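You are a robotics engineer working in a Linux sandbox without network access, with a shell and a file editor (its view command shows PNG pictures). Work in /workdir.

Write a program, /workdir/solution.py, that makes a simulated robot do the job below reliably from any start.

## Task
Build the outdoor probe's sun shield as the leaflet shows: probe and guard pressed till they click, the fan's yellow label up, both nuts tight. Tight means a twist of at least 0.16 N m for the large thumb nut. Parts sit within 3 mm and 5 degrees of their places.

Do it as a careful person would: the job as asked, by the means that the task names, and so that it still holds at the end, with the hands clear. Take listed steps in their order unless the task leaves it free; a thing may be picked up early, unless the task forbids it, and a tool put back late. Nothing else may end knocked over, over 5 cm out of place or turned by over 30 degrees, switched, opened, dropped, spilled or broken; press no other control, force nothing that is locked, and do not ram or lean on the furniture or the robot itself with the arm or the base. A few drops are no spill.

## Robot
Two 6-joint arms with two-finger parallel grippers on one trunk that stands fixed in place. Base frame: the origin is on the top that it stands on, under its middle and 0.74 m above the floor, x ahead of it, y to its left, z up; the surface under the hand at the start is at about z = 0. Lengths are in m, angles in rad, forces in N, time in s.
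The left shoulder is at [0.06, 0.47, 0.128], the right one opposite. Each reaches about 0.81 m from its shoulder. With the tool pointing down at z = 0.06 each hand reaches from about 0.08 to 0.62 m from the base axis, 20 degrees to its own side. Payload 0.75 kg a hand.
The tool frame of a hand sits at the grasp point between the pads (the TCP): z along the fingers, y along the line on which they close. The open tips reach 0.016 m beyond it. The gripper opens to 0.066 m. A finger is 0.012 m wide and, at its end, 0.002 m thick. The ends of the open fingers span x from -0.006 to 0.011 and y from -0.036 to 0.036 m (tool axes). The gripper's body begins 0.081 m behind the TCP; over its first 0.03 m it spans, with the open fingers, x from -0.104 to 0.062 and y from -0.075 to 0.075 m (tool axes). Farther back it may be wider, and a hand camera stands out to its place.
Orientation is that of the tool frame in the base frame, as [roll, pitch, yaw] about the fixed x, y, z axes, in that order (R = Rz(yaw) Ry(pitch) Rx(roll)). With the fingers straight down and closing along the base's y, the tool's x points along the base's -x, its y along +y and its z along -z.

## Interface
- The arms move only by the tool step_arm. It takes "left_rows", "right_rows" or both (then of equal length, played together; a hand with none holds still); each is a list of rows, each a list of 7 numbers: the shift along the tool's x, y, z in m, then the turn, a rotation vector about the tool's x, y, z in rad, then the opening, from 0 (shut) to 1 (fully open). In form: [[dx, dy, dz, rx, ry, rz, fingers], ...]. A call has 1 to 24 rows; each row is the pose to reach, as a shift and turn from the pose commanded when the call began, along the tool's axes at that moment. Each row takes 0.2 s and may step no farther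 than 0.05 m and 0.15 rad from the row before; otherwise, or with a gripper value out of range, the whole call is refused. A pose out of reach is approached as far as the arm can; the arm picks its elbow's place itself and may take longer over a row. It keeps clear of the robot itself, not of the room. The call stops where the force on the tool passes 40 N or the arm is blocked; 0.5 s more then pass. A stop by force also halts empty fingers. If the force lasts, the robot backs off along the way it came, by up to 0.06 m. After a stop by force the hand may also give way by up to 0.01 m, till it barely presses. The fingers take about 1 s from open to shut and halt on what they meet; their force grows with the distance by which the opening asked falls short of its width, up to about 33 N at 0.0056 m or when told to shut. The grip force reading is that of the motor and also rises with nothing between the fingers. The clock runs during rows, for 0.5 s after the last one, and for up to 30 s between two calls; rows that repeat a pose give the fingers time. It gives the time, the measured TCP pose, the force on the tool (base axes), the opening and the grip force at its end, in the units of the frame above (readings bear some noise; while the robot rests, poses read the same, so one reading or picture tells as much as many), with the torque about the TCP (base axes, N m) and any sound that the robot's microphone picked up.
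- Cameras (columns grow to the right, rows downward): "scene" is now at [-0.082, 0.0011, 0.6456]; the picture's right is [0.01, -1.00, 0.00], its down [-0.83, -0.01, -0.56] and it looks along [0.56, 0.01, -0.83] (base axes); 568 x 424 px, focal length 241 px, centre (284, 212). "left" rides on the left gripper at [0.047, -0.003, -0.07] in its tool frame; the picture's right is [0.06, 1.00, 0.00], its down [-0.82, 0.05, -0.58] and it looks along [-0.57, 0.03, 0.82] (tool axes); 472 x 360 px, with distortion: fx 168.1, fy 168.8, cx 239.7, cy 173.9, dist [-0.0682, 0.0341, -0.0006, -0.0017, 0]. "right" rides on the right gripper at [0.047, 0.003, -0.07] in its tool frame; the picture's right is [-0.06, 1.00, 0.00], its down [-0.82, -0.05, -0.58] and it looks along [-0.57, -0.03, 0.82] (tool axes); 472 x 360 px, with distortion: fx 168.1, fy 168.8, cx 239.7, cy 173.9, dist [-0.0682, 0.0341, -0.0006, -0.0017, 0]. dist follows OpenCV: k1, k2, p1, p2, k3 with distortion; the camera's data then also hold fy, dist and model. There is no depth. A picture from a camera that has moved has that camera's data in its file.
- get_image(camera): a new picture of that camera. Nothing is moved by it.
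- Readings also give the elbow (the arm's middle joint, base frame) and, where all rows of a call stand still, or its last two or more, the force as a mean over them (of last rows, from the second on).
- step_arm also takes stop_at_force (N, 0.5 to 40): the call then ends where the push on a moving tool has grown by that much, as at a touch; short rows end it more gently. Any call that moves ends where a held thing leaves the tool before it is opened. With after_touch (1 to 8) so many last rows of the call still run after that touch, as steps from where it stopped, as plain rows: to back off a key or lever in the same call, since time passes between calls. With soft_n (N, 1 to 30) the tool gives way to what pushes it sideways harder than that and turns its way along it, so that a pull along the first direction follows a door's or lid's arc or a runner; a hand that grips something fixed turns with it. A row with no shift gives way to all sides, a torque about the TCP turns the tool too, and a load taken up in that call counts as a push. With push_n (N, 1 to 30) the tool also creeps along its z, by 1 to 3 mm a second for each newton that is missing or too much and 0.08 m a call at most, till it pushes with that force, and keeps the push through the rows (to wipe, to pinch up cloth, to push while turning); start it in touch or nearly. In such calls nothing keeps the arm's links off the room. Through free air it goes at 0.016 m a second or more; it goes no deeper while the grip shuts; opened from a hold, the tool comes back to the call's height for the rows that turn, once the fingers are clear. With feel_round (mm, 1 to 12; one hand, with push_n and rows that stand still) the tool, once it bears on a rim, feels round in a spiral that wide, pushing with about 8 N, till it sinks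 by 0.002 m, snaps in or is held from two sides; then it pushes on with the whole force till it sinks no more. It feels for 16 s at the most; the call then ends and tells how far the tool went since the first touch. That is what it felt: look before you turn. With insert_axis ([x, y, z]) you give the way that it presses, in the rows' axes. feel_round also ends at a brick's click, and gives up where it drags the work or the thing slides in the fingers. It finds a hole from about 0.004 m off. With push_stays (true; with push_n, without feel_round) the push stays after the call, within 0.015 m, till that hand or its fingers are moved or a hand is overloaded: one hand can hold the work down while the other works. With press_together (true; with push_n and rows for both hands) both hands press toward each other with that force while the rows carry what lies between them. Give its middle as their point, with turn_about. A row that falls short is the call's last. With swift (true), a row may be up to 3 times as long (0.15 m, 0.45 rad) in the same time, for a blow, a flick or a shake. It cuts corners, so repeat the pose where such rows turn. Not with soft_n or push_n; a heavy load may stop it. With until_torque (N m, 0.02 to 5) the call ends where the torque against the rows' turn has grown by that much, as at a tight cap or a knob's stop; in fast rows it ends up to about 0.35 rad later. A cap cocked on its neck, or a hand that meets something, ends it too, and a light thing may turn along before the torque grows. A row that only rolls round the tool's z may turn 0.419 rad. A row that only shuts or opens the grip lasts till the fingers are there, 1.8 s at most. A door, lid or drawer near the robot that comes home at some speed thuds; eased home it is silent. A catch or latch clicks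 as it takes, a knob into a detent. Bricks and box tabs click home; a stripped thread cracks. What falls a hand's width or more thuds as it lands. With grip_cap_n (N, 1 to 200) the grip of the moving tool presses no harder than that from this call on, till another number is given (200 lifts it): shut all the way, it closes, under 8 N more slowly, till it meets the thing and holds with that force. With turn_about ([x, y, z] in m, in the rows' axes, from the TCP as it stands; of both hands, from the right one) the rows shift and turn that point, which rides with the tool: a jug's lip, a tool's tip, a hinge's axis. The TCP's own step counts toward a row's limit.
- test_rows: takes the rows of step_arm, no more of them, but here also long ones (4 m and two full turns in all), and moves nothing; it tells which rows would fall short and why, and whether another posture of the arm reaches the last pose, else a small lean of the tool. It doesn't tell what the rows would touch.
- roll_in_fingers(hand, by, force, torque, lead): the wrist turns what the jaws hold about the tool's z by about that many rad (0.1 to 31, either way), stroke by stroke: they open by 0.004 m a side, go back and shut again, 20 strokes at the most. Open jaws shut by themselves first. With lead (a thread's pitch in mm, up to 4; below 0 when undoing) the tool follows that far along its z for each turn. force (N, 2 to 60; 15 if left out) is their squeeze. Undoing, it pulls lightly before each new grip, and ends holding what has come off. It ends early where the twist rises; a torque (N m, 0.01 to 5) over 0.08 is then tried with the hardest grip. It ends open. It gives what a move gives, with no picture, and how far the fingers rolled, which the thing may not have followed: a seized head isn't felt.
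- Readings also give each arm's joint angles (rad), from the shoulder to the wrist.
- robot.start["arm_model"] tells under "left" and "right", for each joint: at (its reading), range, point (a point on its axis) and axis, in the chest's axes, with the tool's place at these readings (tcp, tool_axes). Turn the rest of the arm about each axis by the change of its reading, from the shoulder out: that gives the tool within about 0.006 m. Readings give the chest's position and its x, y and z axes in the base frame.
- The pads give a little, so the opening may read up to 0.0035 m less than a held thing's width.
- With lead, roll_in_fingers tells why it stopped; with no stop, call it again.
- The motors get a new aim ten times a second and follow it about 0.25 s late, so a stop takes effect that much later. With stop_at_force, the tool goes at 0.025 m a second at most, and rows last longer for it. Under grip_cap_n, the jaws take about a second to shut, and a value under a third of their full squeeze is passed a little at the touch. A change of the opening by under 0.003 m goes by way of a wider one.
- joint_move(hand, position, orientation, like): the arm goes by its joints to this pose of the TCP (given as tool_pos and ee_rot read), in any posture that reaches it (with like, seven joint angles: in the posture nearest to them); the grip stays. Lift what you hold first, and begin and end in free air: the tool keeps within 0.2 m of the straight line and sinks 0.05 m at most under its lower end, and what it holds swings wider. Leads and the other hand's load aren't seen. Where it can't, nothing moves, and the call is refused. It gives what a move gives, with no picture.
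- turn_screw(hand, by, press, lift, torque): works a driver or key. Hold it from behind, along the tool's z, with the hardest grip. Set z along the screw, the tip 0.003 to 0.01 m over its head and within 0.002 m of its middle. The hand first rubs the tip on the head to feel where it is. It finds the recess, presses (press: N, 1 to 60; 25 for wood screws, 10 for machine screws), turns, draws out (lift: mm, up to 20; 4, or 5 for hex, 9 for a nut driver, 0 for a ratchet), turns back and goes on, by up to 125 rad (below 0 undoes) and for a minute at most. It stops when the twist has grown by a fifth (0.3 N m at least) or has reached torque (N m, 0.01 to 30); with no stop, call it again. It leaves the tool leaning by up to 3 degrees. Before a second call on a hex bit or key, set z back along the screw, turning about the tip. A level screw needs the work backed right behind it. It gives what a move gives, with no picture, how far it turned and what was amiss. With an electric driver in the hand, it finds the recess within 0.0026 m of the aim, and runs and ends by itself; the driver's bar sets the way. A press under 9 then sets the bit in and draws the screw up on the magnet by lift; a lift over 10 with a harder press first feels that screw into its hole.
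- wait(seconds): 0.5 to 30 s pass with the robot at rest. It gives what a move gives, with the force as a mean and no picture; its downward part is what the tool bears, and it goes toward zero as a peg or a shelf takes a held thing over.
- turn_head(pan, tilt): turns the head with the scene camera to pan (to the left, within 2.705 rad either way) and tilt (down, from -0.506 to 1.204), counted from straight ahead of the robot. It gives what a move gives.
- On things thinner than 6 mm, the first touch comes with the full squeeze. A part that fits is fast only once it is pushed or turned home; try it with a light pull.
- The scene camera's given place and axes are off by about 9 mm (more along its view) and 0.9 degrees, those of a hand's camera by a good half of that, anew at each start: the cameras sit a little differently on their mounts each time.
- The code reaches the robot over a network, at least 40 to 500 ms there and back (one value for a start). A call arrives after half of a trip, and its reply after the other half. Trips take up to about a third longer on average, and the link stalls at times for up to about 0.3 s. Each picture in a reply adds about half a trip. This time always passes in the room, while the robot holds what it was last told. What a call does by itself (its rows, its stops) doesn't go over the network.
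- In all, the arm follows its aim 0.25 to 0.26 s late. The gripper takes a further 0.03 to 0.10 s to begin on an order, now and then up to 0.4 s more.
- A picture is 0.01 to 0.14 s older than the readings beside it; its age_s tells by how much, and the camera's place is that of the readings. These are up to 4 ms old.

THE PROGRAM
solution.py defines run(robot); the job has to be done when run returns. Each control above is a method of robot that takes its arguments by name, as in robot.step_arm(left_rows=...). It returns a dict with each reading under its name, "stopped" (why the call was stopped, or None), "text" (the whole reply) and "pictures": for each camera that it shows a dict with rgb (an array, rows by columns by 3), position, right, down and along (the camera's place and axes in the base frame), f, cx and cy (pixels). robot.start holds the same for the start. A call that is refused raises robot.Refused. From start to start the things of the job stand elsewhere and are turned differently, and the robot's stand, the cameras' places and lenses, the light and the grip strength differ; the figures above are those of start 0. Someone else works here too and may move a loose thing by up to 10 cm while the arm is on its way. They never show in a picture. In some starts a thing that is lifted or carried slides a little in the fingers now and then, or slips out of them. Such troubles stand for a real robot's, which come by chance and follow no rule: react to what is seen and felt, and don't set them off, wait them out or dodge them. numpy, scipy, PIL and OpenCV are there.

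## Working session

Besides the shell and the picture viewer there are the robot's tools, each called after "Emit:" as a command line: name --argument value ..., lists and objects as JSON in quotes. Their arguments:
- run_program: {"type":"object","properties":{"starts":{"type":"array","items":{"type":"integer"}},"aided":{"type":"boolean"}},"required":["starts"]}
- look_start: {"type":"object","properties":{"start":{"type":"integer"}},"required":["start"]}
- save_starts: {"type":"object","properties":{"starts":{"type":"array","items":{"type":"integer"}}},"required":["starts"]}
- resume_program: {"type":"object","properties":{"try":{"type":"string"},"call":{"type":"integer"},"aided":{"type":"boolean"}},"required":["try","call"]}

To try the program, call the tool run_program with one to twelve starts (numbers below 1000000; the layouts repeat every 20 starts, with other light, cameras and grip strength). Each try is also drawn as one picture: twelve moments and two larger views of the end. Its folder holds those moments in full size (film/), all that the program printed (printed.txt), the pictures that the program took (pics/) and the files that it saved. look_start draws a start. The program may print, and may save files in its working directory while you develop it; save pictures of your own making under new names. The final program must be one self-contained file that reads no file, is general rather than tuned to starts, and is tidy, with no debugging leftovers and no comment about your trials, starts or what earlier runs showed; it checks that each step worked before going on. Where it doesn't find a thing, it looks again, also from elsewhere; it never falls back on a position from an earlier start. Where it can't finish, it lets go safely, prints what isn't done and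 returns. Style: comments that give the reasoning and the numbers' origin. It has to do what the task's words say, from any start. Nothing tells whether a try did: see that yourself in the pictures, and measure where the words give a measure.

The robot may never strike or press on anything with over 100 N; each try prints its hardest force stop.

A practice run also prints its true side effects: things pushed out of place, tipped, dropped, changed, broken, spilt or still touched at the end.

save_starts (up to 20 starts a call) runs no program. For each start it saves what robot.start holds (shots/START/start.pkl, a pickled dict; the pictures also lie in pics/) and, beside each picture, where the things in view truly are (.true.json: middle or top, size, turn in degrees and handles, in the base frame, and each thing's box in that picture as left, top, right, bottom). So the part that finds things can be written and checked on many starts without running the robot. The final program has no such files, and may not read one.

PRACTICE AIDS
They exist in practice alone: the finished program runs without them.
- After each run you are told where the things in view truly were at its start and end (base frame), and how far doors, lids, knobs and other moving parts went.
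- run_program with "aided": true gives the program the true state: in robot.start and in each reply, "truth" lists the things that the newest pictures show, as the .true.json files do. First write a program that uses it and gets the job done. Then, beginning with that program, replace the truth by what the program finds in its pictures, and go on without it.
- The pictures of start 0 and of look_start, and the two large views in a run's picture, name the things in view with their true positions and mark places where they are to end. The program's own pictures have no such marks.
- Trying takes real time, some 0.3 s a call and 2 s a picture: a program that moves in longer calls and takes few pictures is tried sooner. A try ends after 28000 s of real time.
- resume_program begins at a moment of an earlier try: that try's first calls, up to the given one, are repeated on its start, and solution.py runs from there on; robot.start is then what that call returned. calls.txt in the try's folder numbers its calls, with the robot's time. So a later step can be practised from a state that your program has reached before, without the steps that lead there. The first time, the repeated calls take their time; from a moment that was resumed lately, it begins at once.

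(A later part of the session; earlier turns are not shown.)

```bash
cd /workdir && cat src/10_geometry.py src/20_vision.py
```

```text
import re

import cv2
import numpy as np
from scipy import ndimage
from scipy.optimize import least_squares
from scipy.spatial.transform import Rotation

MM = 1e-3
DEG = np.pi / 180
UP = np.array([0.0, 0.0, 1.0])


class Setback(Exception):
    """A step did not work; the caller may try it again or give up."""


# ----------------------------------------------------------------------------
# Poses (4 x 4 matrices) and the arms' kinematics
# ----------------------------------------------------------------------------

def rot_x(a):
    c, s = np.cos(a), np.sin(a)
    return np.array([[1, 0, 0], [0, c, -s], [0, s, c]])


def rot_y(a):
    c, s = np.cos(a), np.sin(a)
    return np.array([[c, 0, s], [0, 1, 0], [-s, 0, c]])


def rot_z(a):
    c, s = np.cos(a), np.sin(a)
    return np.array([[c, -s, 0], [s, c, 0], [0, 0, 1]])


def rot_exp(vector):
    return cv2.Rodrigues(np.asarray(vector, float))[0]


def rot_log(matrix):
    return Rotation.from_matrix(matrix).as_rotvec()


def pose(position=(0, 0, 0), rotation=None):
    T = np.eye(4)
    T[:3, 3] = position
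    if rotation is not None:
        T[:3, :3] = rotation
    return T


def inverse(T):
    return pose(-T[:3, :3].T @ T[:3, 3], T[:3, :3].T)


def apply(T, points):
    return np.asarray(points, float) @ T[:3, :3].T + T[:3, 3]


def twist(six):
    """The pose made of a shift and a rotation vector."""
    return pose(six[:3], rot_exp(six[3:6]))


def shifted(T, by):
    return pose(T[:3, 3] + by, T[:3, :3])


def upright(x, y, z, yaw=0.0):
    return pose((x, y, z), rot_z(yaw))


def yaw_of(T):
    return np.arctan2(T[1, 0], T[0, 0])


def tilt_of(T):
    return np.arccos(np.clip(T[2, 2], -1, 1))


def wrap(angle, period=2 * np.pi):
    return (angle + period / 2) % period - period / 2


def length(v):
    return np.linalg.norm(v, axis=-1)


def unit(v):
    return v / (length(v)[..., None] + 1e-12)


def hand_rotation(heading, lean=0.0):
    """Fingers down, the camera looking toward `heading`; `lean` swings the tips that way."""
    return rot_z(heading) @ rot_y(-lean) @ np.diag([-1.0, 1.0, -1.0])


# Link lengths and joint ranges as robot.start["arm_model"] gives them.
SHOULDER = {"left": np.array([0.06, 0.47, 0.1278]), "right": np.array([0.06, -0.47, 0.1278])}
UPPER_ARM = np.array([0.0596, 0.0, 0.3])
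FOREARM, HAND = 0.3, 0.1998
# The upper arm is not let lean back (second joint): a wall may stand right behind the shoulder.
JOINT_MIN = np.array([-3.05, -0.38, 0.04, -3.05, -1.83, -3.05])
JOINT_MAX = np.array([3.05, 1.22, 3.10, 3.05, 2.19, 3.05])
LINK_TO_TOOL = np.array([[0.0, 0, 1], [0, 1, 0], [-1, 0, 0]])
FULL_STRETCH = length(UPPER_ARM) + FOREARM


def forward(q):
    """Tool pose, seen from the shoulder, for six joint angles."""
    upper = rot_z(q[0]) @ rot_y(q[1])
    fore = upper @ rot_y(q[2] - np.pi / 2)
    hand = fore @ rot_x(q[3]) @ rot_y(q[4]) @ rot_x(q[5])
    return pose(upper @ UPPER_ARM + fore[:, 0] * FOREARM + hand[:, 0] * HAND, hand @ LINK_TO_TOOL)


def wrist_of(T):
    return T[:3, 3] - T[:3, 2] * HAND


def backward(T):
    """Joint angles (elbow up) for a tool pose seen from the shoulder; stretched if too far."""
    wrist, upper = wrist_of(T), length(UPPER_ARM)
    span = np.clip(length(wrist), 0.05, FULL_STRETCH - 1e-6)
    rise = np.arctan2(wrist[2], length(wrist[:2]))
    at_shoulder = np.arccos((upper**2 + span**2 - FOREARM**2) / (2 * upper * span))
    at_wrist = np.arccos((FOREARM**2 + span**2 - upper**2) / (2 * FOREARM * span))
    waist = np.arctan2(wrist[1], wrist[0])
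    shoulder = np.arctan2(UPPER_ARM[2], UPPER_ARM[0]) - rise - at_shoulder
    dip = at_wrist - rise
    M = (rot_z(waist) @ rot_y(dip)).T @ T[:3, :3] @ LINK_TO_TOOL.T
    return np.array([waist, shoulder, dip + np.pi / 2 - shoulder, np.arctan2(M[1, 0], -M[2, 0]),
                     np.arccos(np.clip(M[0, 0], -1, 1)), np.arctan2(M[0, 1], M[0, 2])])


# ----------------------------------------------------------------------------
# Pictures, and fitting outlines to their edges
# ----------------------------------------------------------------------------

class Unknown:
    """A few numbers to be fitted, with what is expected of them beforehand."""

    def __init__(self, spread, mean=None):
        self.spread = np.array(spread, float)
        self.mean = np.zeros(len(self.spread)) if mean is None else np.array(mean, float)
        self.value = self.mean.copy()


class Body:
    """A pose to be fitted: a guess, a shift along the parent's axes and a turn in place."""

    def __init__(self, guess, spread):
        self.guess, self.change = guess, Unknown(spread)

    @property
    def pose(self):
        change = self.change.value
        return pose(self.guess[:3, 3] + change[:3], rot_exp(change[3:]) @ self.guess[:3, :3])


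class View:
    """One picture with its lens; `place` gives its camera's pose from the `unknowns`."""

    def __init__(self, picture, place, unknowns):
        self.rgb = np.asarray(picture["rgb"], np.float32)
        self.focal = np.array([picture["f"], picture.get("fy", picture["f"])])
        # The given centre counts from the picture's corner, indices from a pixel's middle.
        self.centre = np.array([picture["cx"], picture["cy"]]) - 0.5
        self.distortion = np.array(picture.get("dist", np.zeros(5)), float)
        self.place, self.unknowns = place, unknowns
        self.hidden = np.zeros(self.rgb.shape[:2], bool)

    def pixels(self, seen):
        """Pixels of points given in the camera's axes."""
        flat = seen[..., :2] / np.maximum(seen[..., 2:], 2 * MM)
        x, y = np.clip(flat[..., 0], -4, 4), np.clip(flat[..., 1], -4, 4)
        k1, k2, p1, p2 = self.distortion[:4]
        r2 = x * x + y * y
        gain = 1 + k1 * r2 + k2 * r2 * r2
        bent = np.stack([x * gain + 2 * p1 * x * y + p2 * (r2 + 2 * x * x),
                         y * gain + p1 * (r2 + 2 * y * y) + 2 * p2 * x * y], -1)
        return bent * self.focal + self.centre

    def project(self, points):
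        return self.pixels(apply(inverse(self.place()), points))

    def on_level(self, pixels, height):
        """Where the rays through these pixels meet a level plane."""
        lens = np.array([[self.focal[0], 0, self.centre[0]], [0, self.focal[1], self.centre[1]], [0, 0, 1]])
        flat = cv2.undistortPoints(np.array(pixels, float).reshape(-1, 1, 2), lens, self.distortion)[:, 0]
        camera = self.place()
        rays = np.c_[flat, np.ones(len(flat))] @ camera[:3, :3].T
        return camera[:3, 3] + rays * (height - camera[2, 3]) / np.minimum(rays[:, 2:], -0.01)

    def shows(self, pixels, border=3):
        rows, columns = self.hidden.shape
        u, v = np.round(pixels[..., 0]), np.round(pixels[..., 1])
        inside = (u >= border) & (u < columns - border) & (v >= border) & (v < rows - border)
        return inside & ~self.hidden[np.clip(v, 0, rows - 1).astype(int), np.clip(u, 0, columns - 1).astype(int)]


def sample(image, pixels):
    """The image's values between its pixels."""
    flat = np.asarray(pixels, np.float32).reshape(-1, 2)
    rows = np.pad(flat, ((0, 256 - len(flat) % 256), (0, 0))).reshape(-1, 256, 2)  # remap wants a picture's shape
    values = cv2.remap(image, rows, None, cv2.INTER_LINEAR, borderMode=cv2.BORDER_REPLICATE)
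    return values.reshape(-1, *image.shape[2:])[:len(flat)].reshape(np.shape(pixels)[:-1] + image.shape[2:])


# How an edge changes from outside to inside, as weights on red, green and blue. White stands
# out from both wood and green board in blue; bare metal mirrors the room, so any change counts.
LIGHTER = (0.0, 0.35, 0.65)
DARKER = (-0.45, -0.45, -0.1)
DULLER = (0.0, -0.35, -0.65)
BRONZE = (0.3, -0.5, -0.6)
YELLOW = (0.5, 0.5, -0.3)
ANY = (0.0, 0.0, 0.0)


def outline(points, along, outward, contrast):
    """Edge points as rows: place, direction of the edge, outward direction, contrast."""
    return np.hstack([np.broadcast_to(np.asarray(part, float), np.shape(points))
                      for part in (points, along, outward, contrast)])


def circle(radius, height, count, contrast, centre=(0.0, 0.0)):
    angles = (np.arange(count) + 0.5) * 2 * np.pi / count
    outward = np.stack([np.cos(angles), np.sin(angles), 0 * angles], 1)
    return outline(outward * radius + (*centre, height), np.cross(UP, outward), outward, contrast)


def segment(start, end, outward, count, contrast):
    start, end = np.array(start, float), np.array(end, float)
    share = (np.arange(count)[:, None] + 0.5) / count
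    return outline(start + (end - start) * share, unit(end - start), outward, contrast)


def facing(edges, eye, rise=0.0):
    """How squarely the wall at each edge point faces the eye; `rise` tips the wall upward."""
    normal = edges[:, 6:9] * np.cos(rise) + UP * np.sin(rise)
    return (unit(eye - edges[:, :3]) * normal).sum(1)


def flanks(radius, bottom, top, eye, count, contrast, centre=(0.0, 0.0)):
    """The two straight sides of an upright cylinder as seen from the eye."""
    toward = eye[:2] - centre
    half = np.arccos(min(1.0, radius / (length(toward) + 1e-9)))
    sides = []
    for angle in np.arctan2(toward[1], toward[0]) + np.array([half, -half]):
        outward = np.array([np.cos(angle), np.sin(angle), 0])
        foot = outward * radius + (*centre, 0)
        sides.append(segment(foot + UP * bottom, foot + UP * top, outward, count, contrast))
    return np.vstack(sides)[:2 * count if half > 0.7 else 0]


def clear_of(edges, eye, radius, bottom, top, centre=(0.0, 0.0)):
    """The edge points that an upright cylinder does not hide from the eye."""
    start, ray = edges[:, :3], eye - edges[:, :3]
    climb = np.where(abs(ray[:, 2]) < 1e-9, 1e-9, ray[:, 2])
    ends = np.sort(np.clip(np.stack([bottom - start[:, 2], top - start[:, 2]]) / climb, 0, 1), 0)
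    offset = start[:, :2] - centre
    nearest = np.clip(-(offset * ray[:, :2]).sum(1) / ((ray[:, :2] ** 2).sum(1) + 1e-12), *ends)
    return edges[(ends[1] <= ends[0]) | (length(offset + ray[:, :2] * nearest[:, None]) > radius)]


def edge_pixels(view, relative, edges):
    """Pixels and outward normals of edge points on a thing at `relative` to the camera."""
    def at(points):
        return view.pixels(apply(relative, points))
    pixels = at(edges[:, :3])
    along = unit(at(edges[:, :3] + 1e-4 * edges[:, 3:6]) - pixels)
    normals = np.stack([along[:, 1], -along[:, 0]], 1)
    side = ((at(edges[:, :3] + 1e-4 * edges[:, 6:9]) - pixels) * normals).sum(1)
    return pixels, normals * np.where(side < 0, -1, 1)[:, None]


def contrast_of(change, weights):
    """How strongly a change of colour from outside to inside is the expected one."""
    return np.where(weights.any(-1), (change * weights).sum(-1), length(change) / np.sqrt(3))


class Sighting:
    """An outline in one view. `relative` gives the thing's pose in the camera's axes."""

    FAINTEST = 4.0  # grey levels per pixel: about twice what the grain alone gives

    def __init__(self, view, shape, relative, unknowns, masked=True):
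        self.view, self.shape, self.relative, self.unknowns = view, shape, relative, unknowns
        self.masked = masked
        self.expected = 0
        self.points = self.found = self.normals = self.weights = None

    def match(self, reach):
        """Look for the picture's edge within `reach` pixels of each point of the outline."""
        relative = self.relative()
        edges = self.shape(inverse(relative)[:3, 3])
        edges = edges[apply(relative, edges[:, :3])[:, 2] > 0.02]
        pixels, normals = edge_pixels(self.view, relative, edges)
        if self.masked:
            shown = self.view.shows(pixels)
        else:
            shown = np.all((pixels > 3) & (pixels < np.array(self.view.hidden.shape[::-1]) - 4), 1)
        edges, pixels, normals = edges[shown], pixels[shown], normals[shown]
        steps = np.arange(-reach - 2.5, reach + 2.51, 0.5)
        profile = sample(self.view.rgb, pixels[:, None] + normals[:, None] * steps[:, None])
        slope = contrast_of(-2 * np.gradient(profile, axis=1), edges[:, None, 9:])
        best = np.argmax(slope * np.exp(-0.5 * (steps / reach) ** 2) * (abs(steps) <= reach), 1)
        offset, peak = steps[best], slope[np.arange(len(best)), best]
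        for _ in range(4):  # the edge lies at the centre of weight of the slope round its peak
            mass = np.maximum(slope - 0.3 * peak[:, None], 0) * np.clip(2.2 - abs(steps - offset[:, None]), 0, 1)
            offset = (mass * steps).sum(1) / (mass.sum(1) + 1e-9)
        good = peak > self.FAINTEST
        self.expected = len(edges)
        self.points, self.normals = edges[good, :3], normals[good]
        self.found = (pixels + normals * offset[:, None])[good]
        self.weights = np.minimum(peak[good] / (4 * self.FAINTEST), 1)

    def misfit(self, nudge=0.0):
        seen = apply(self.relative(), self.points) + nudge
        return ((self.view.pixels(seen) - self.found) * self.normals).sum(1)

    def agreeing(self, within=0.8):
        """How many points of the outline lie on an edge of the picture."""
        return int((abs(self.misfit()) < within).sum())

    def slopes(self, unknown):
        """How the misfit changes with each number of an unknown, in units of its spread."""
        relative, misfit = self.relative(), self.misfit()
        by_place = np.stack([self.misfit(1e-5 * axis) - misfit for axis in np.eye(3)], 1) / 1e-5
        columns = []
        for k, spread in enumerate(unknown.spread):
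            unknown.value[k] += 0.01 * spread
            columns.append((apply(self.relative() - relative, self.points) * by_place).sum(1) / 0.01)
            unknown.value[k] -= 0.01 * spread
        return np.stack(columns, 1)


def sight(view, shape, body):
    """A sighting of a thing that stands in the room."""
    return Sighting(view, shape, lambda: inverse(view.place()) @ body.pose, view.unknowns + [body.change])


def fit(sightings, unknowns, reaches=(3, 2, 1.5, 1.5)):
    """Move the unknowns till the outlines lie on the edges; gives the share that then do."""
    ends = np.cumsum([0] + [len(u.spread) for u in unknowns])
    slots = {u: np.arange(a, b) for u, a, b in zip(unknowns, ends, ends[1:])}
    for reach in reaches:
        blocks = []
        for sighting in sightings:
            sighting.match(reach)
            free = [u for u in sighting.unknowns if u in slots]
            if free and len(sighting.points):
                blocks.append((np.concatenate([slots[u] for u in free]), sighting.misfit(), sighting.weights,
                               np.hstack([sighting.slopes(u) for u in free])))
        surprise = np.concatenate([(u.value - u.mean) / u.spread for u in unknowns])
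        step = np.zeros(ends[-1])
        for tolerance in (reach / 2, reach / 3, reach / 5):  # reweighted, so stray edges drop out
            normal, pull = np.eye(ends[-1]), surprise.copy()
            for slot, misfit, weights, slopes in blocks:
                # Neighbouring points err together, so each is trusted to half a pixel only.
                trust = weights / 0.5**2 / (1 + ((misfit + slopes @ step[slot]) / tolerance) ** 2)
                normal[np.ix_(slot, slot)] += slopes.T @ (slopes * trust[:, None])
                pull[slot] += slopes.T @ (trust * misfit)
            step = -np.linalg.solve(normal, pull)
        for u in unknowns:
            u.value += step[slots[u]] * u.spread
    return sum(s.agreeing() for s in sightings) / max(1, sum(s.expected for s in sightings))


def edge_score(view, relative, edges, shifts, gap=1.2, masked=True):
    """For each shift of a thing (camera's axes): how much of its outline shows as an edge, 0 to 1."""
    pixels, normals = edge_pixels(view, relative, edges)
    pixels = view.pixels(apply(relative, edges[:, :3]) + shifts[:, None])
    along = np.stack([-normals[:, 1], normals[:, 0]], 1)
    across = contrast_of(sample(view.rgb, pixels - gap * normals) - sample(view.rgb, pixels + gap * normals),
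                         edges[:, 9:])
    # An edge that merely crosses the outline changes along it too, and is discounted by that.
    astray = length(sample(view.rgb, pixels - gap * along) - sample(view.rgb, pixels + gap * along)) / np.sqrt(3)
    shown = view.shows(pixels) if masked else np.ones(pixels.shape[:2], bool)
    score = np.maximum(across - astray, 0) / (abs(across) + 12)
    return (score * shown).sum(1) / np.maximum(shown.sum(1), 0.5 * len(edges) + 1)


def grid(*axes):
    """All combinations of the given values, as rows."""
    return np.stack(np.meshgrid(*axes, indexing="ij"), -1).reshape(-1, len(axes)).astype(float)


def span(half, step):
    count = int(round(half / step))
    return np.arange(-count, count + 1) * step
```

```bash
cd /workdir && cat src/30_shapes.py
```

```text
# ----------------------------------------------------------------------------
# The parts' outlines as an eye sees them. Sizes are measured from close pictures;
# each part's axes begin in the middle of its underside, x along its rod holes.
# ----------------------------------------------------------------------------

RODS = ((38 * MM, 0.0), (-38 * MM, 0.0))
ROD_TOP, SOCKET_TOP, COLLAR_TOP = 146 * MM, 25 * MM, 35 * MM


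def drum(eye, radius, bottom, top, contrast, lid=None, count=24):
    """An upright cylinder; with `lid`, also the near edge of its top, of that contrast."""
    low, high = circle(radius, bottom, count, contrast), circle(radius, top, count, contrast)
    near = facing(high, eye) > 0.1
    edges = [low[near], high[facing(high, eye) < -0.05],
             flanks(radius, bottom + MM, top - MM, eye, int((top - bottom) / (2.5 * MM)), contrast)]
    if lid is not None:
        edges.append(circle(radius, top, count, lid)[near])
    return np.vstack(edges)


def square(half, height, count, contrast):
    side = segment((half, -0.85 * half, height), (half, 0.85 * half, height), (1, 0, 0), count, contrast)
    return np.vstack([moved(side, upright(0, 0, 0, k * np.pi / 2)) for k in range(4)])


def moved(edges, T):
    return outline(apply(T, edges[:, :3]), edges[:, 3:6] @ T[:3, :3].T, edges[:, 6:9] @ T[:3, :3].T, edges[:, 9:])


def short_spacer_shape(eye):
    return np.vstack([drum(eye, 6.4 * MM, 0, 16 * MM, DARKER), circle(3.3 * MM, 16 * MM, 12, DARKER)])


def long_spacer_shape(eye):
    return np.vstack([drum(eye, 6.4 * MM, 0, 38 * MM, ANY, lid=LIGHTER), circle(3.2 * MM, 38 * MM, 16, DARKER)])


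def probe_shape(eye):
    plug = clear_of(drum(eye, 3.6 * MM, 0, 6 * MM, DARKER), eye, 6.5 * MM, 6 * MM, 24 * MM)
    body = clear_of(drum(eye, 5.8 * MM, 6 * MM, 24.3 * MM, DARKER), eye, 3.5 * MM, 25 * MM, 43 * MM)
    return np.vstack([plug, body, flanks(2.75 * MM, 31 * MM, 41 * MM, eye, 4, ANY)])


def seated_probe_shape(eye):
    """Against the dark foot the probe's round steel tip shows best."""
    aside = unit(np.cross(UP, eye))
    angles = np.linspace(0.2, np.pi - 0.2, 12)[:, None]
    outward = np.cos(angles) * aside + np.sin(angles) * np.cross(unit(eye - UP * 40 * MM), aside)
    tip = outline(UP * 40.25 * MM + 2.75 * MM * outward, np.cross(outward, unit(eye - UP * 40 * MM)), outward, LIGHTER)
    return np.vstack([tip, flanks(2.75 * MM, 28 * MM, 40 * MM, eye, 6, LIGHTER),
                      flanks(5.8 * MM, 9 * MM, 23 * MM, eye, 6, DARKER)])


def guard_shape(eye):
    body = clear_of(drum(eye, 6.3 * MM, 0, 21 * MM, BRONZE), eye, 6 * MM, 21.5 * MM, 30 * MM)
    cap = circle(4.8 * MM, 24.5 * MM, 16, BRONZE)
    return np.vstack([body, cap[facing(cap, eye) < 0]])


def nut_shape(eye):
    return np.vstack([drum(eye, 12.1 * MM, 4 * MM, 14 * MM, ANY, lid=ANY, count=36),
                      circle(3.3 * MM, 14 * MM, 12, DARKER)])


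def fan_shape(eye):
    low, high = square(20 * MM, 0, 8, DARKER), square(20 * MM, 20 * MM, 8, DARKER)
    return np.vstack([low[facing(low, eye) > 0.05], high[facing(high, eye) < 0], circle(9.5 * MM, 20 * MM, 20, YELLOW)])


def plate_shape(eye, bore=0.0):
    """What the white plates share: the rim, the rod holes if near enough to show, and a bore."""
    rim = circle(60 * MM, 6.4 * MM, 60, LIGHTER)
    edges = [rim[facing(rim, eye, 55 * DEG) > 0.08]]  # the slope above hides the far side from low eyes
    if bore:
        edges.append(circle(bore, 14 * MM, 30, DULLER))
    if length(eye) ** 2 < 0.45 * eye[2]:
        edges += [circle(3.7 * MM, 14 * MM, 10, DULLER, rod) for rod in RODS]
    return np.vstack(edges)


def ring_shape(eye):
    return plate_shape(eye, 25 * MM)


def deck_shape(eye):
    bore = circle(16.5 * MM, 14 * MM, 24, DULLER)
    at_frame = bore[:, :2] + (eye - bore[:, :3])[:, :2] * 10 * MM / max(eye[2] - 14 * MM, MM)
    return np.vstack([clear_of(plate_shape(eye), eye, 28 * MM, 14 * MM, 24 * MM), bore[abs(at_frame).max(1) < 20 * MM]])


def roof_shape(eye):
    return clear_of(plate_shape(eye), eye, 10 * MM, 14 * MM, 28 * MM)


def rod_shape(eye, rod, bottom):
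    """A rod's sides tell its bearing from the eye, its chamfered top how far away it is."""
    top = circle(2.5 * MM, ROD_TOP - 0.3 * MM, 24, ANY, rod)
    return np.vstack([top[facing(top, eye) < 0],
                      flanks(2.85 * MM, bottom, ROD_TOP - MM, eye, 3 + int((ROD_TOP - bottom) / (4 * MM)), ANY, rod)])


def foot_shape(eye):
    edges = np.vstack([drum(eye, 65 * MM, 0, 11.2 * MM, DARKER, count=80),
                       drum(eye, 10.4 * MM, 12 * MM, SOCKET_TOP, DARKER), circle(4.4 * MM, SOCKET_TOP, 10, DARKER)]
                      + [circle(6.6 * MM, COLLAR_TOP, 12, LIGHTER, rod) for rod in RODS])
    for rod in RODS:
        edges = clear_of(edges, eye, 4.2 * MM, 0, ROD_TOP, rod)
    return np.vstack([edges] + [rod_shape(eye, rod, COLLAR_TOP + 8 * MM) for rod in RODS])


def fingers_shape(opening):
    """In the tool's axes: the far inner edge, the near outer edge and the end of each finger."""
    edges = np.vstack([segment(np.multiply(start, MM), np.multiply(end, MM), outward, count, DARKER)
                       for start, end, outward, count in (((-2, 0.2, 13.5), (-21, 5.5, -38.6), (-0.7, -0.7, 0), 24),
                                                          ((9, 2.3, 14.5), (15.2, 16, -16.4), (0.7, 0.7, 0), 24),
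                                                          ((0, 0, 15.9), (8, 0, 15.9), (0, -0.7, 0.7), 5))])
    edges[:, 1] += opening / 2
    return np.vstack([edges, edges * ([1, -1, 1] * 3 + [1, 1, 1])])


class Kind:
    """A sort of part (sizes in mm, angles in degrees).

    The fingers go round one of `grips`, across `width`, leaning by one of `leans` (best first).
    `square_on` is the step between the headings that the shape allows them, and `period` the
    least turn after which the part looks the same; 0 stands for any.
    """

    def __init__(self, name, shape, radius, height, width, grips, leans, square_on=0, period=0):
        self.name, self.shape = name, shape
        self.radius, self.height, self.width = radius * MM, height * MM, width * MM
        self.grips, self.leans = np.array(grips) * MM, np.array(leans) * DEG
        self.square_on, self.period = square_on * DEG, period * DEG


# A slender part is held aslant: then a rod passes beside the hand's body, and the camera sees the
# part's lower end. The fan is held high, so that the fingertips stay above the deck's frame.
ASLANT, STEEP = (30, 36, 42), (0, 10, 20)
SHORT = Kind("short spacer", short_spacer_shape, 6.5, 16, 13, [(0, 0, 9.5)], ASLANT)
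LONG = Kind("long spacer", long_spacer_shape, 6.5, 38, 13, [(0, 0, 18)], ASLANT)
PROBE = Kind("probe", probe_shape, 6, 43, 12, [(0, 0, 16)], ASLANT)
GUARD = Kind("probe guard", guard_shape, 6.5, 25, 13, [(0, 0, 13)], ASLANT)
NUT = Kind("thumb nut", nut_shape, 12.5, 14, 25, [(0, 0, 9)], STEEP)
FAN = Kind("fan", fan_shape, 28, 20, 40, [(0, 0, 14.5)], STEEP, 90, 90)
RING = Kind("louvre ring", ring_shape, 60, 14, 35, [(0, 42.5, 4), (0, -42.5, 4)], (0,), 180, 180)
DECK = Kind("fan deck", deck_shape, 60, 24, 47, [(0, 0, 18.5)], (0, 10), 180, 180)
ROOF = Kind("roof", roof_shape, 60, 28, 18, [(0, 0, 20.5)], (20, 10, 30, 40), 0, 180)
FOOT = Kind("foot", foot_shape, 65, 12, 0, [], (), 0, 180)
PLATES = (RING, DECK, ROOF)


class Part:
    def __init__(self, kind, place):
        self.kind, self.pose = kind, place

    @property
    def position(self):
        return self.pose[:3, 3]

    def shape(self, eye):
        """The outline in the axes that the pose is given in."""
        return moved(self.kind.shape(apply(inverse(self.pose), eye)), self.pose)

    def hull(self):
        """Points on the part that the hands must keep clear of."""
        kind = self.kind
        if kind in PLATES:
            hoops = [(60, 3), (60, 6.5), (49, 14), (37, 14), (25, 14)] + {DECK: [(28, 24)], ROOF: [(9, 28)]}.get(kind, [])
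            hoops = np.array(hoops) * MM
        else:
            hoops = [(kind.radius, height) for height in np.arange(kind.height, 0, -6 * MM)]
        return apply(self.pose, np.vstack([hoop(radius, height) for radius, height in hoops]))


def hoop(radius, height, centre=(0.0, 0.0)):
    return circle(radius, height, 6 + int(radius / MM * 0.8), ANY, centre)[:, :3]
```

```bash
cd /workdir && cat src/40_arm.py
```

```text
# ----------------------------------------------------------------------------
# An arm: its errors, its moves and its camera
# ----------------------------------------------------------------------------

MOUNT = {"left": twist((0.0473, -0.0028, -0.0700, -0.4898, -0.4617, 1.4594)),
         "right": twist((0.0472, 0.0028, -0.0699, -0.4691, -0.4980, 1.5745))}
WIDEST = 66 * MM
STIFFNESS = np.array([150, 265, 200, 80, 90, 10])  # N m per rad, from the joints' lag under load
# Stepping single joints to and fro shows where they rest: so far past their aim by the arm's
# weight, and so far short of it by friction (rad).
SAG, SLACK = np.array([0, 0.016, 0.008, 0, 0, 0]), np.array([0.0015, 0.0095, 0.0035, 0, 0, 0])
ROW_SHIFT, ROW_TURN, CALL_ROWS = 0.04, 0.14, 24  # just inside what step_arm accepts
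PINCH = np.array([3.8, 0.0, 14.0]) * MM  # in the tool's axes, between the very tips: they touch first
ON_AXIS = PINCH * (0, 0, 1)  # a nut is held on the axis that the wrist rolls about


def between(a, b, share):
    """The pose that lies this share of the way from a to b."""
    turn = rot_exp(share * rot_log(b[:3, :3] @ a[:3, :3].T))
    return pose(a[:3, 3] + share * (b[:3, 3] - a[:3, 3]), turn @ a[:3, :3])


def apart(a, b):
    """The distance and the angle between two poses."""
    return length(a[:3, 3] - b[:3, 3]), length(rot_log(a[:3, :3].T @ b[:3, :3]))


def pinching(point, heading, lean, pinch=PINCH):
    """The tool's pose that has the fingertips round this point."""
    turn = hand_rotation(heading, lean)
    return pose(point - turn @ pinch, turn)


def finger_boxes(opening):
    """The fingers as boxes (low and high corner, tool axes); they thicken from the tips up."""
    boxes, half, levels = [], opening / 2 / MM, (16, 12, 8, 2, -5, -13, -22, -34, -81)
    for high, low in zip(levels, levels[1:]):
        back, front, thick = (np.interp(low, (-50, -18, 16), size)
                              for size in ((-27, -13.5, -1.3), (27, 15.5, 8.7), (25, 16.7, 2)))
        inner = half + 0.1 * (16 - high)
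        boxes += [((back, inner, low), (front, half + thick, high)), ((back, -half - thick, low), (front, -inner, high))]
    return np.array(boxes) * MM


# The rest of the hand: wrist, rail, camera, and the bracket opposite the camera.
BODY_BOXES = np.array([((-31, -40, -200), (31, 40, -81)), ((-18, -75, -108), (18, 75, -81)),
                       ((25, -10, -97), (62, 10, -76)), ((-60, -13, -140), (-30, 13, -90)),
                       ((-108, -22, -145), (-60, 22, -100))]) * MM


class Arm:
    """Takes and gives true poses of the tool; what the motors read and are told stays inside."""

    def __init__(self, robot, side):
        self.robot, self.side = robot, side
        # The joints' zeros (the wrist's by some degrees) and the shoulder's pose are not known.
        self.errors = Unknown([0.015, 0.01, 0.012, 0.05, 0.035, 0.06] + [6 * MM] * 3 + [0.006] * 3)
        self.mount = Body(MOUNT[side], [6 * MM] * 3 + [0.01] * 3)
        self.fingers = WIDEST
        self.load = self.hold = None  # the part in the hand, and its pose in the tool's axes
        self.heard = ""
        self.note(robot.start)
        self.aim_at_reading()

    def note(self, reply):
        self.reply = reply
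        turn = Rotation.from_euler("xyz", reply[self.side + "_ee_rot"]).as_matrix()
        self.joints = backward(pose(reply[self.side + "_tool_pos"] - SHOULDER[self.side], turn))
        self.opening = reply[self.side + "_opening"]
        self.force = np.array(reply.get(self.side + "_mean force", reply[self.side + "_ft_force"]))
        self.heard += reply["text"]

    def aim_at_reading(self):
        """After a stop the robot aims at where it is."""
        self.told, self.wanted, self.drive = self.joints, self.joints, np.zeros(6)
        self.goal, self.trim = self.pose, np.zeros(3)

    def anchor(self):
        """Rows count from the robot's last aim; where that is not known, give it one outright."""
        here = forward(self.joints)
        self.aim_at_reading()
        self.note(self.robot.joint_move(hand=self.side, position=(here[:3, 3] + SHOULDER[self.side]).tolist(),
                                        orientation=Rotation.from_matrix(here[:3, :3]).as_euler("xyz").tolist()))

    @property
    def base(self):
        return shifted(twist(self.errors.value[6:]), SHOULDER[self.side])

    def pose_at(self, joints):
        return self.base @ forward(joints + self.errors.value[:6])

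    @property
    def pose(self):
        return self.pose_at(self.joints)

    def joints_for(self, T):
        return backward(inverse(self.base) @ T) - self.errors.value[:6]

    def bearing(self, point):
        """The direction in which a point lies from the shoulder."""
        return np.arctan2(*(point[:2] - SHOULDER[self.side][:2])[::-1])

    def spare_reach(self, T):
        return FULL_STRETCH - length(wrist_of(inverse(self.base) @ T))

    def reaches(self, T, spare=8 * MM):
        joints = self.joints_for(T)
        return self.spare_reach(T) > spare and np.all((joints > JOINT_MIN) & (joints < JOINT_MAX))

    def raised(self, T, height):
        """This pose with the fingertips at least so high, drawn in as far as the reach demands."""
        T = shifted(T, UP * max(0.0, height - apply(T, PINCH)[2]))
        while self.spare_reach(T) < 6 * MM:
            T = shifted(T, rot_z(self.bearing(wrist_of(T))) @ (-3 * MM, 0, 0))
        return T

    def line(self, start, goal, step):
        """Poses along a straight line, at most `step` apart."""
        far, turn = apart(start, goal)
        count = int(np.ceil(max(far / step, turn / ROW_TURN) - 1e-3))
        return [between(start, goal, (k + 1) / count) for k in range(count)]

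    def sweep(self, start, goal):
        """Poses that take each joint evenly to the goal, so that none meets its limit."""
        start, end = self.joints_for(start), self.joints_for(goal)
        poses = [forward(q) for q in np.linspace(start, end, 9)]
        rows = 8 * max(np.max(np.divide(apart(a, b), (ROW_SHIFT, ROW_TURN))) for a, b in zip(poses, poses[1:]))
        shares = np.cumsum([0.3, 0.7] + [1.0] * int(rows - 0.6) + [0.6, 0.25])  # eased at both ends
        return [self.pose_at(start + (end - start) * share) for share in shares / shares[-1]]

    def send(self, aims, rest=1, **options):
        """Give the motors these aims, then rest for some rows. Gives whether nothing stopped the arm."""
        aims = [forward(q) for q in [self.told] + aims]
        aims = [T for a, b in zip(aims, aims[1:]) for T in self.line(a, b, 1.2 * ROW_SHIFT) or [b]] + aims[-1:] * rest
        for first in range(0, len(aims), CALL_ROWS):
            steps = [inverse(forward(self.told)) @ T for T in aims[first:first + CALL_ROWS]]
            rows = [np.r_[T[:3, 3], rot_log(T[:3, :3]), self.fingers / WIDEST].tolist() for T in steps]
            self.note(self.robot.step_arm(**{self.side + "_rows": rows}, **options))
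            if self.reply["stopped"]:
                self.aim_at_reading()
                return False
            self.told = backward(aims[first + len(steps) - 1])
        return True

    def play(self, poses, **options):
        """Go through these poses; each joint's aim leads by its slack, the way that it is going."""
        aims = []
        for self.goal in poses:
            wanted = self.joints_for(shifted(self.goal, self.trim))
            self.drive = np.clip(self.drive + (wanted - self.wanted) / 0.001, -1, 1)
            self.wanted = wanted
            aims.append(wanted - SAG + SLACK * self.drive)
        return self.send(aims, **options)

    def slide(self, goal, step=0.02, **options):
        return self.play(self.line(self.goal, goal, step) or [goal], **options)

    def rise(self, by, step=0.01):
        return self.slide(shifted(self.goal, UP * by), step)

    def grip(self, opening, **options):
        self.fingers = min(opening, WIDEST)
        self.send([], **options)

    def roll(self, angle, step=0.4, **options):
        """Roll the wrist alone to this reading; such rows may be three times as long as others."""
        turns = np.linspace(0, angle - self.told[5], 1 + int(np.ceil(abs(angle - self.told[5]) / step)))[1:]
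        rows = [[0, 0, 0, 0, 0, float(turn), self.fingers / WIDEST] for turn in turns]
        self.note(self.robot.step_arm(**{self.side + "_rows": rows}, **options))
        if self.reply["stopped"]:
            self.aim_at_reading()
            return False
        self.told, self.wanted = np.r_[self.told[:5], angle], np.r_[self.wanted[:5], angle]
        self.goal = self.goal @ upright(0, 0, 0, turns[-1])
        return True

    def miss(self, goal, point=PINCH):
        """By how much a point that rides with the tool is off from where `goal` would have it."""
        return apply(self.pose, point) - apply(goal, point)

    def sink_to(self, goal, point=PINCH, within=0.8 * MM, steer=0.7):
        """Come straight down on the goal. Gives whether the hand got there.

        Friction leaves the tool off its aim by an amount that stays much the same while it sinks,
        so ever shorter steps, each making up for the last one's error, end within half a millimetre.
        """
        stalled = 0.0
        for _ in range(9):
            height = self.miss(goal, point)[2]
            if height < within:
                return True
            if stalled > 4 * MM or self.force[2] > 7:  # sinking freely it reads 1 to 4 N
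                break
            short = 0.35 * height if height > 5 * MM else 0.0
            if not self.slide(shifted(goal, UP * short), max(height / 4, 1.5 * MM)):
                break
            gained = height - self.miss(goal, point)[2]
            stalled = stalled + height - short if gained < 0.25 * (height - short) else 0.0
            self.trim -= self.miss(self.goal, point) * ((0, 0, 1) if stalled else (steer, steer, 1))
        return False

    def press(self, newtons, point=PINCH):
        """Bear straight down from where the hand is; with 0 newtons, just let the joints go slack.

        An aim straight below would push as hard outward as down, so each joint is wound up by
        its own share of the force.
        """
        height = apply(self.pose, point)[2]
        levers = np.array([apply(self.pose_at(self.joints + 1e-5 * axis), point)[2] - height for axis in np.eye(6)]) / 1e-5
        self.send(list(np.linspace(self.told, self.joints - SAG - newtons * levers / STIFFNESS
                                   - SLACK * np.sign(newtons * levers.round(2)), 4)[1:]))
        self.wanted, self.goal, self.trim = self.joints, self.pose, np.zeros(3)

    def look(self):
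        """A picture from the hand's camera, placed by the present reading."""
        return self.view_of(self.robot.get_image(camera=self.side)["pictures"][self.side])

    def view_of(self, picture):
        joints, rounding = self.joints, Unknown([0.15 * MM] * 3 + [0.001] * 3)
        view = View(picture, lambda: self.pose_at(joints) @ twist(rounding.value) @ self.mount.pose,
                    [self.errors, self.mount.change, rounding])
        view.opening = self.opening
        hidden = np.zeros(view.hidden.shape, np.uint8)
        for box in finger_boxes(self.opening):
            seen = apply(inverse(self.mount.pose), grid(*np.linspace(*box, 4).T))
            corners = np.clip(view.pixels(seen[seen[:, 2] > 8 * MM]), -2000, 2000)
            cv2.fillConvexPoly(hidden, cv2.convexHull(corners.round().astype(np.int32)), 1)
        view.hidden = cv2.dilate(hidden, np.ones((3, 3))) > 0
        return view
```

```bash
cd /workdir && cat src/50_room.py src/60_finding.py
```

```text
# ----------------------------------------------------------------------------
# The shield as far as it is built
# ----------------------------------------------------------------------------

PLATE_THICKNESS, PLATE_TOP = 3 * MM, 14 * MM


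class Stack:
    """The foot and what is on it. The foot is loose, so its pose is measured afresh for each part."""

    def __init__(self, place):
        self.pose = place
        self.fitted = []  # parts, with poses in the foot's axes
        self.levels = [COLLAR_TOP, COLLAR_TOP]  # how high each rod is filled

    @property
    def position(self):
        return self.pose[:3, 3]

    def hull(self):
        rods = [hoop(3 * MM, height, rod) for rod in RODS for height in np.arange(ROD_TOP, 12 * MM, -8 * MM)]
        foot = [hoop(65 * MM, 4 * MM), hoop(65 * MM, 12 * MM), hoop(45 * MM, 12 * MM), hoop(10.5 * MM, SOCKET_TOP)]
        return apply(self.pose, np.vstack(rods + foot + [part.hull() for part in self.fitted]))

    def shape(self, eye):
        """The outline of the uppermost plate (at first of the foot), the rods and the spacers on them."""
        plates = [k for k, part in enumerate(self.fitted) if part.kind in PLATES]
        if plates:
            edges, above = self.fitted[plates[-1]].shape(eye), self.fitted[plates[-1] + 1:]
            for rod in RODS:
                edges = clear_of(edges, eye, 3.5 * MM, 0, ROD_TOP, rod)
            edges = np.vstack([edges] + [rod_shape(eye, rod, level + 2 * MM)
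                                         for rod, level in zip(RODS, self.levels) if level < ROD_TOP])
        else:
            edges, above = foot_shape(eye), self.fitted
        for part in sorted(above, key=lambda part: -length(part.position - eye)):
            edges = clear_of(edges, eye, part.kind.radius + MM, part.position[2],
                             part.position[2] + part.kind.height + MM, part.position[:2])
            if part.kind in (SHORT, NUT):
                edges = np.vstack([edges, clear_of(part.shape(eye), eye, 4 * MM, 0, ROD_TOP, part.position[:2])])
        return edges


# ----------------------------------------------------------------------------
# What is where, and ways for the hands that keep clear of it
# ----------------------------------------------------------------------------

def gap_to(points, boxes, enough=0.025):
    """The least distance from any of the points to any of the boxes, up to `enough`; below 0 inside."""
    points = points[np.all((points > boxes[:, 0].min(0) - enough) & (points < boxes[:, 1].max(0) + enough), 1)]
    beyond = np.maximum(boxes[:, 0] - points[:, None], points[:, None] - boxes[:, 1])
    return np.min(length(np.maximum(beyond, 0)) + np.minimum(beyond.max(2), 0), initial=enough)


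BODY_CORNERS = np.vstack([grid(*box.T) for box in BODY_BOXES])


class Room:
    def __init__(self):
        self.loose, self.stack = [], None
        self.furniture = np.vstack([hoop(0.05, height)[::3] for height in np.arange(0, 0.4, 0.02)])  # the trunk

    def obstacles(self, but=None):
        things = [part for part in self.loose + [self.stack] if part not in (but, None)]
        return np.vstack([self.furniture] + [thing.hull() for thing in things])

    @staticmethod
    def gaps(points, poses, opening, load=None):
        """The least gaps on these poses: at the fingers with their load, and at the hand's body."""
        near = np.vstack([apply(inverse(T), points[length(points - apply(T, -0.06 * UP)) < 0.18]) for T in poses])
        at_fingers = gap_to(near, finger_boxes(opening))
        at_body = min(gap_to(near, BODY_BOXES), min(apply(T, BODY_CORNERS)[:, 2].min() for T in poses) - 0.012)
        if load is not None:
            kind, hold = load
            near = apply(inverse(hold), near)
            at_fingers = min(at_fingers, gap_to(np.c_[length(near[:, :2]), near[:, 2]],
                                                np.array([[(-1, 0), (kind.radius, kind.height)]])))
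        return np.array([at_fingers, at_body])

    def ease(self, arm, points, poses, opening):
        """How well a straight way down suits an arm (more is better), or None if it cannot go it."""
        if not (arm.reaches(poses[0]) and arm.reaches(poses[-1])):
            return None
        gaps = self.gaps(points, poses, opening)
        if gaps.min() < 0:
            return None
        return np.minimum(gaps, (6 * MM, 20 * MM)) @ (2, 1) - 1.5 * MM * abs(arm.joints_for(poses[0])[5])

    def travel(self, arm, goal):
        """Up, across and down to the goal, by the lowest way that keeps 2 cm from everything.

        The way always ends sinking by more than the joints' slack, so the hand is ready to sink on.
        """
        points, ways = self.obstacles(), []
        load = arm.load and (arm.load.kind, arm.hold)
        opening = max(arm.opening, arm.fingers)
        enough = min(0.02, self.gaps(points, [arm.goal, goal], opening, load).min() - MM)
        lowest = apply(goal, PINCH)[2] + 0.02
        for height in sorted({max(lowest, height) for height in (0.07, 0.11, 0.15, 0.19, 0.22)}):
            up, over = arm.raised(arm.goal, height), arm.raised(goal, height)
            way = arm.line(arm.goal, up, 0.025) + arm.sweep(up, over) + arm.line(over, goal, 0.02)
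            fine = [T for a, b in zip([arm.goal] + way, way) for T in arm.line(a, b, 0.015)]
            ways.append((self.gaps(points, fine, opening, load).min(), way))
            if ways[-1][0] >= enough:
                break
        gap, way = max(ways, key=lambda way: way[0])
        if gap < min(enough, 6 * MM):
            raise Setback("no free way for the hand")
        arm.trim = np.zeros(3)
        if not arm.play(way[:-1] + [between(way[-2], goal, 0.7), goal]):
            raise Setback("the arm was stopped on its way")
        arm.trim = -arm.miss(goal)


# ----------------------------------------------------------------------------
# Finding things in pictures
# ----------------------------------------------------------------------------

# Where the hands look from (fingertips' x and y, heading, lean): above the rods' height, so that
# between them they see the whole table within reach, each place from two or three sides.
LOOKOUTS = {"left": [(0.36, 0.42, 5, 12), (0.34, 0.27, -50, 20), (0.46, 0.16, -15, 20), (0.44, 0.02, -80, 20),
                     (0.29, 0.04, -50, 20), (0.20, 0.06, -110, 15), (0.20, 0.19, -170, 12)],
            "right": [(0.36, -0.25, 70, 18), (0.50, -0.29, -5, 25), (0.56, -0.22, 25, 30), (0.42, -0.10, 35, 22),
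                      (0.29, -0.08, 75, 20), (0.19, -0.14, 120, 15), (0.21, -0.26, 175, 15)]}


def lookout(x, y, heading, lean):
    return pinching((x, y, ROD_TOP + 0.025), heading * DEG, lean * DEG)
```

```bash
cd /workdir && cat src/70_handling.py
```

```text
# ----------------------------------------------------------------------------
# Taking parts up and setting them down
# ----------------------------------------------------------------------------

PLAY = 16 * MM  # how much wider than a part the fingers come down round it
HOVER = 22 * MM  # how far above a part's top they stop for a look


def column(T, lowest, highest):
    """Poses straight above this one, about a centimetre apart."""
    return [shifted(T, UP * height) for height in np.linspace(lowest, highest, 2 + int((highest - lowest) / 0.012))]


class Handler:
    def __init__(self, robot):
        self.robot = robot
        self.left, self.right = Arm(robot, "left"), Arm(robot, "right")
        self.room = Room()

    def park(self, arm):
        """Straight ahead of its own shoulder, an arm is out of the other's way and out of sight."""
        rest = pose(SHOULDER[arm.side] + (0.28, 0, 0.11), hand_rotation(0))
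        if apart(arm.goal, rest)[0] > 0.02:
            self.room.travel(arm, rest)

    def go(self, arm, goal):
        self.park(self.right if arm is self.left else self.left)
        self.room.travel(arm, goal)
        self.check_load(arm)

    def check_load(self, arm):
        if arm.load is not None and arm.opening < 0.6 * arm.load.kind.width:
            kind, arm.load = arm.load.kind, None
            raise Setback(f"the {kind.name} is not in the fingers")

    def best_grasp(self, arm, part, leans, suits):
        kind, points, options = part.kind, self.room.obstacles(but=part), []
        headings = yaw_of(part.pose) + np.arange(0, 2 * np.pi, kind.square_on or 15 * DEG)
        for rank, lean in enumerate(leans):
            for grip in kind.grips:
                for heading in headings:
                    grasp = pinching(apply(part.pose, grip), heading, lean, ON_AXIS if kind is NUT else PINCH)
                    ease = self.room.ease(arm, points, column(grasp, 0, kind.height + HOVER - grip[2]), kind.width + PLAY)
                    if ease is not None:
                        options.append((ease - 3 * MM * rank, grasp))
        for _, grasp in sorted(options, key=lambda option: -option[0]):
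            if suits(inverse(grasp) @ part.pose):
                return grasp
        return None

    def locate(self, part, view):
        kind, camera = part.kind, inverse(view.place())
        edges = kind.shape(inverse(camera @ part.pose)[:3, 3])
        shifts = grid(span(10 * MM, MM), span(10 * MM, MM), [0])
        best = shifts[np.argmax(edge_score(view, camera @ part.pose, edges, shifts @ camera[:3, :3].T))]
        body = Body(shifted(part.pose, best), [3 * MM, 3 * MM, 0.4 * MM, 1e-4, 1e-4, 0.1 if kind.period else 1e-4])
        share = fit([sight(view, kind.shape, body)], [body.change])
        if share < 0.5:
            raise Setback(f"the {kind.name} is not where it was")
        part.pose = body.pose

    def take(self, arm, part, grasp):
        kind = part.kind
        hold = inverse(grasp) @ part.pose
        arm.fingers = WIDEST
        self.go(arm, arm.raised(grasp, part.position[2] + kind.height + HOVER))
        self.locate(part, arm.look())
        arm.fingers = kind.width + PLAY
        if not arm.sink_to(part.pose @ inverse(hold)):
            raise Setback(f"the fingers do not get round the {kind.name}")
        arm.grip(0)
        arm.load, arm.hold = part, inverse(arm.pose) @ part.pose
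        arm.hold[1, 3] = hold[1, 3]  # the jaws draw it to their middle
        self.room.loose.remove(part)
        self.check_load(arm)

    def measure_hold(self, arm, view):
        kind = arm.load.kind
        # What slides in the fingers stays between them, goes mostly up or down, and swings about their tips.
        plumb = pose(PINCH, rot_y(np.pi - tilt_of(arm.goal)))
        swing = Body(np.eye(4), [0.6 * MM, 0.5 * MM, 2 * MM, 0.05 if kind in PLATES else 0.02, 0.08, 0.04])
        hold = inverse(plumb) @ arm.hold
        share = fit([Sighting(view, kind.shape, lambda: inverse(arm.mount.pose) @ plumb @ swing.pose @ hold, [swing.change])],
                    [swing.change])
        arm.hold = plumb @ swing.pose @ hold
        return share

    def ways_to_hold(self, arm, kind, hold, place, period):
        """The tool's poses that bring a held part to this place, however it is turned there."""
        return [place @ upright(0, 0, 0, yaw) @ inverse(hold) for yaw in np.arange(0, 2 * np.pi, period or 15 * DEG)]

    def let_go(self, arm, away, play=8 * MM):
        part, arm.load = arm.load, None
        arm.grip(part.kind.width + play)
        arm.play(arm.line(arm.goal, shifted(arm.goal, UP * 0.012), 4 * MM)
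                 + arm.line(shifted(arm.goal, UP * 0.012), shifted(arm.goal, UP * away), 0.015))
        return part

    def free_spots(self):
        spots = grid(np.arange(0.14, 0.32, 0.01), np.arange(-0.1, 0.1, 0.01), [0])
        points = self.room.obstacles()
        room = np.array([length(points[:, :2] - spot[:2]).min() for spot in spots])
        spots = spots[np.argsort(-np.minimum(room, 0.07) + 0.1 * abs(spots[:, 1]) + (spots[:, 0] > 0.195))]
        return spots[:8]

    def best_way_down(self, arm, kind, hold):
        points, options = self.room.obstacles(), []
        for spot in self.free_spots():
            for goal in self.ways_to_hold(arm, kind, hold, pose(spot), 0):
                ease = self.room.ease(arm, points, column(goal, 0, 0.05), kind.width + PLAY)
                if ease is not None:
                    options.append((ease, goal))
            if options:
                return max(options, key=lambda option: option[0])[1]
        return None

    def set_down(self, arm):
        kind = arm.load.kind
        goal = self.best_way_down(arm, kind, arm.hold)
        place = goal @ arm.hold
        self.go(arm, shifted(goal, UP * 0.03))
        self.measure_hold(arm, arm.look())
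        arm.sink_to(place @ inverse(arm.hold), arm.hold[:3, 3], 0.4 * MM)
        standing = arm.pose @ arm.hold
        part = self.let_go(arm, kind.height + 0.01, PLAY)
        part.pose = upright(*standing[:2, 3], place[2, 3], yaw_of(standing))
        self.room.loose.append(part)
        return part
```

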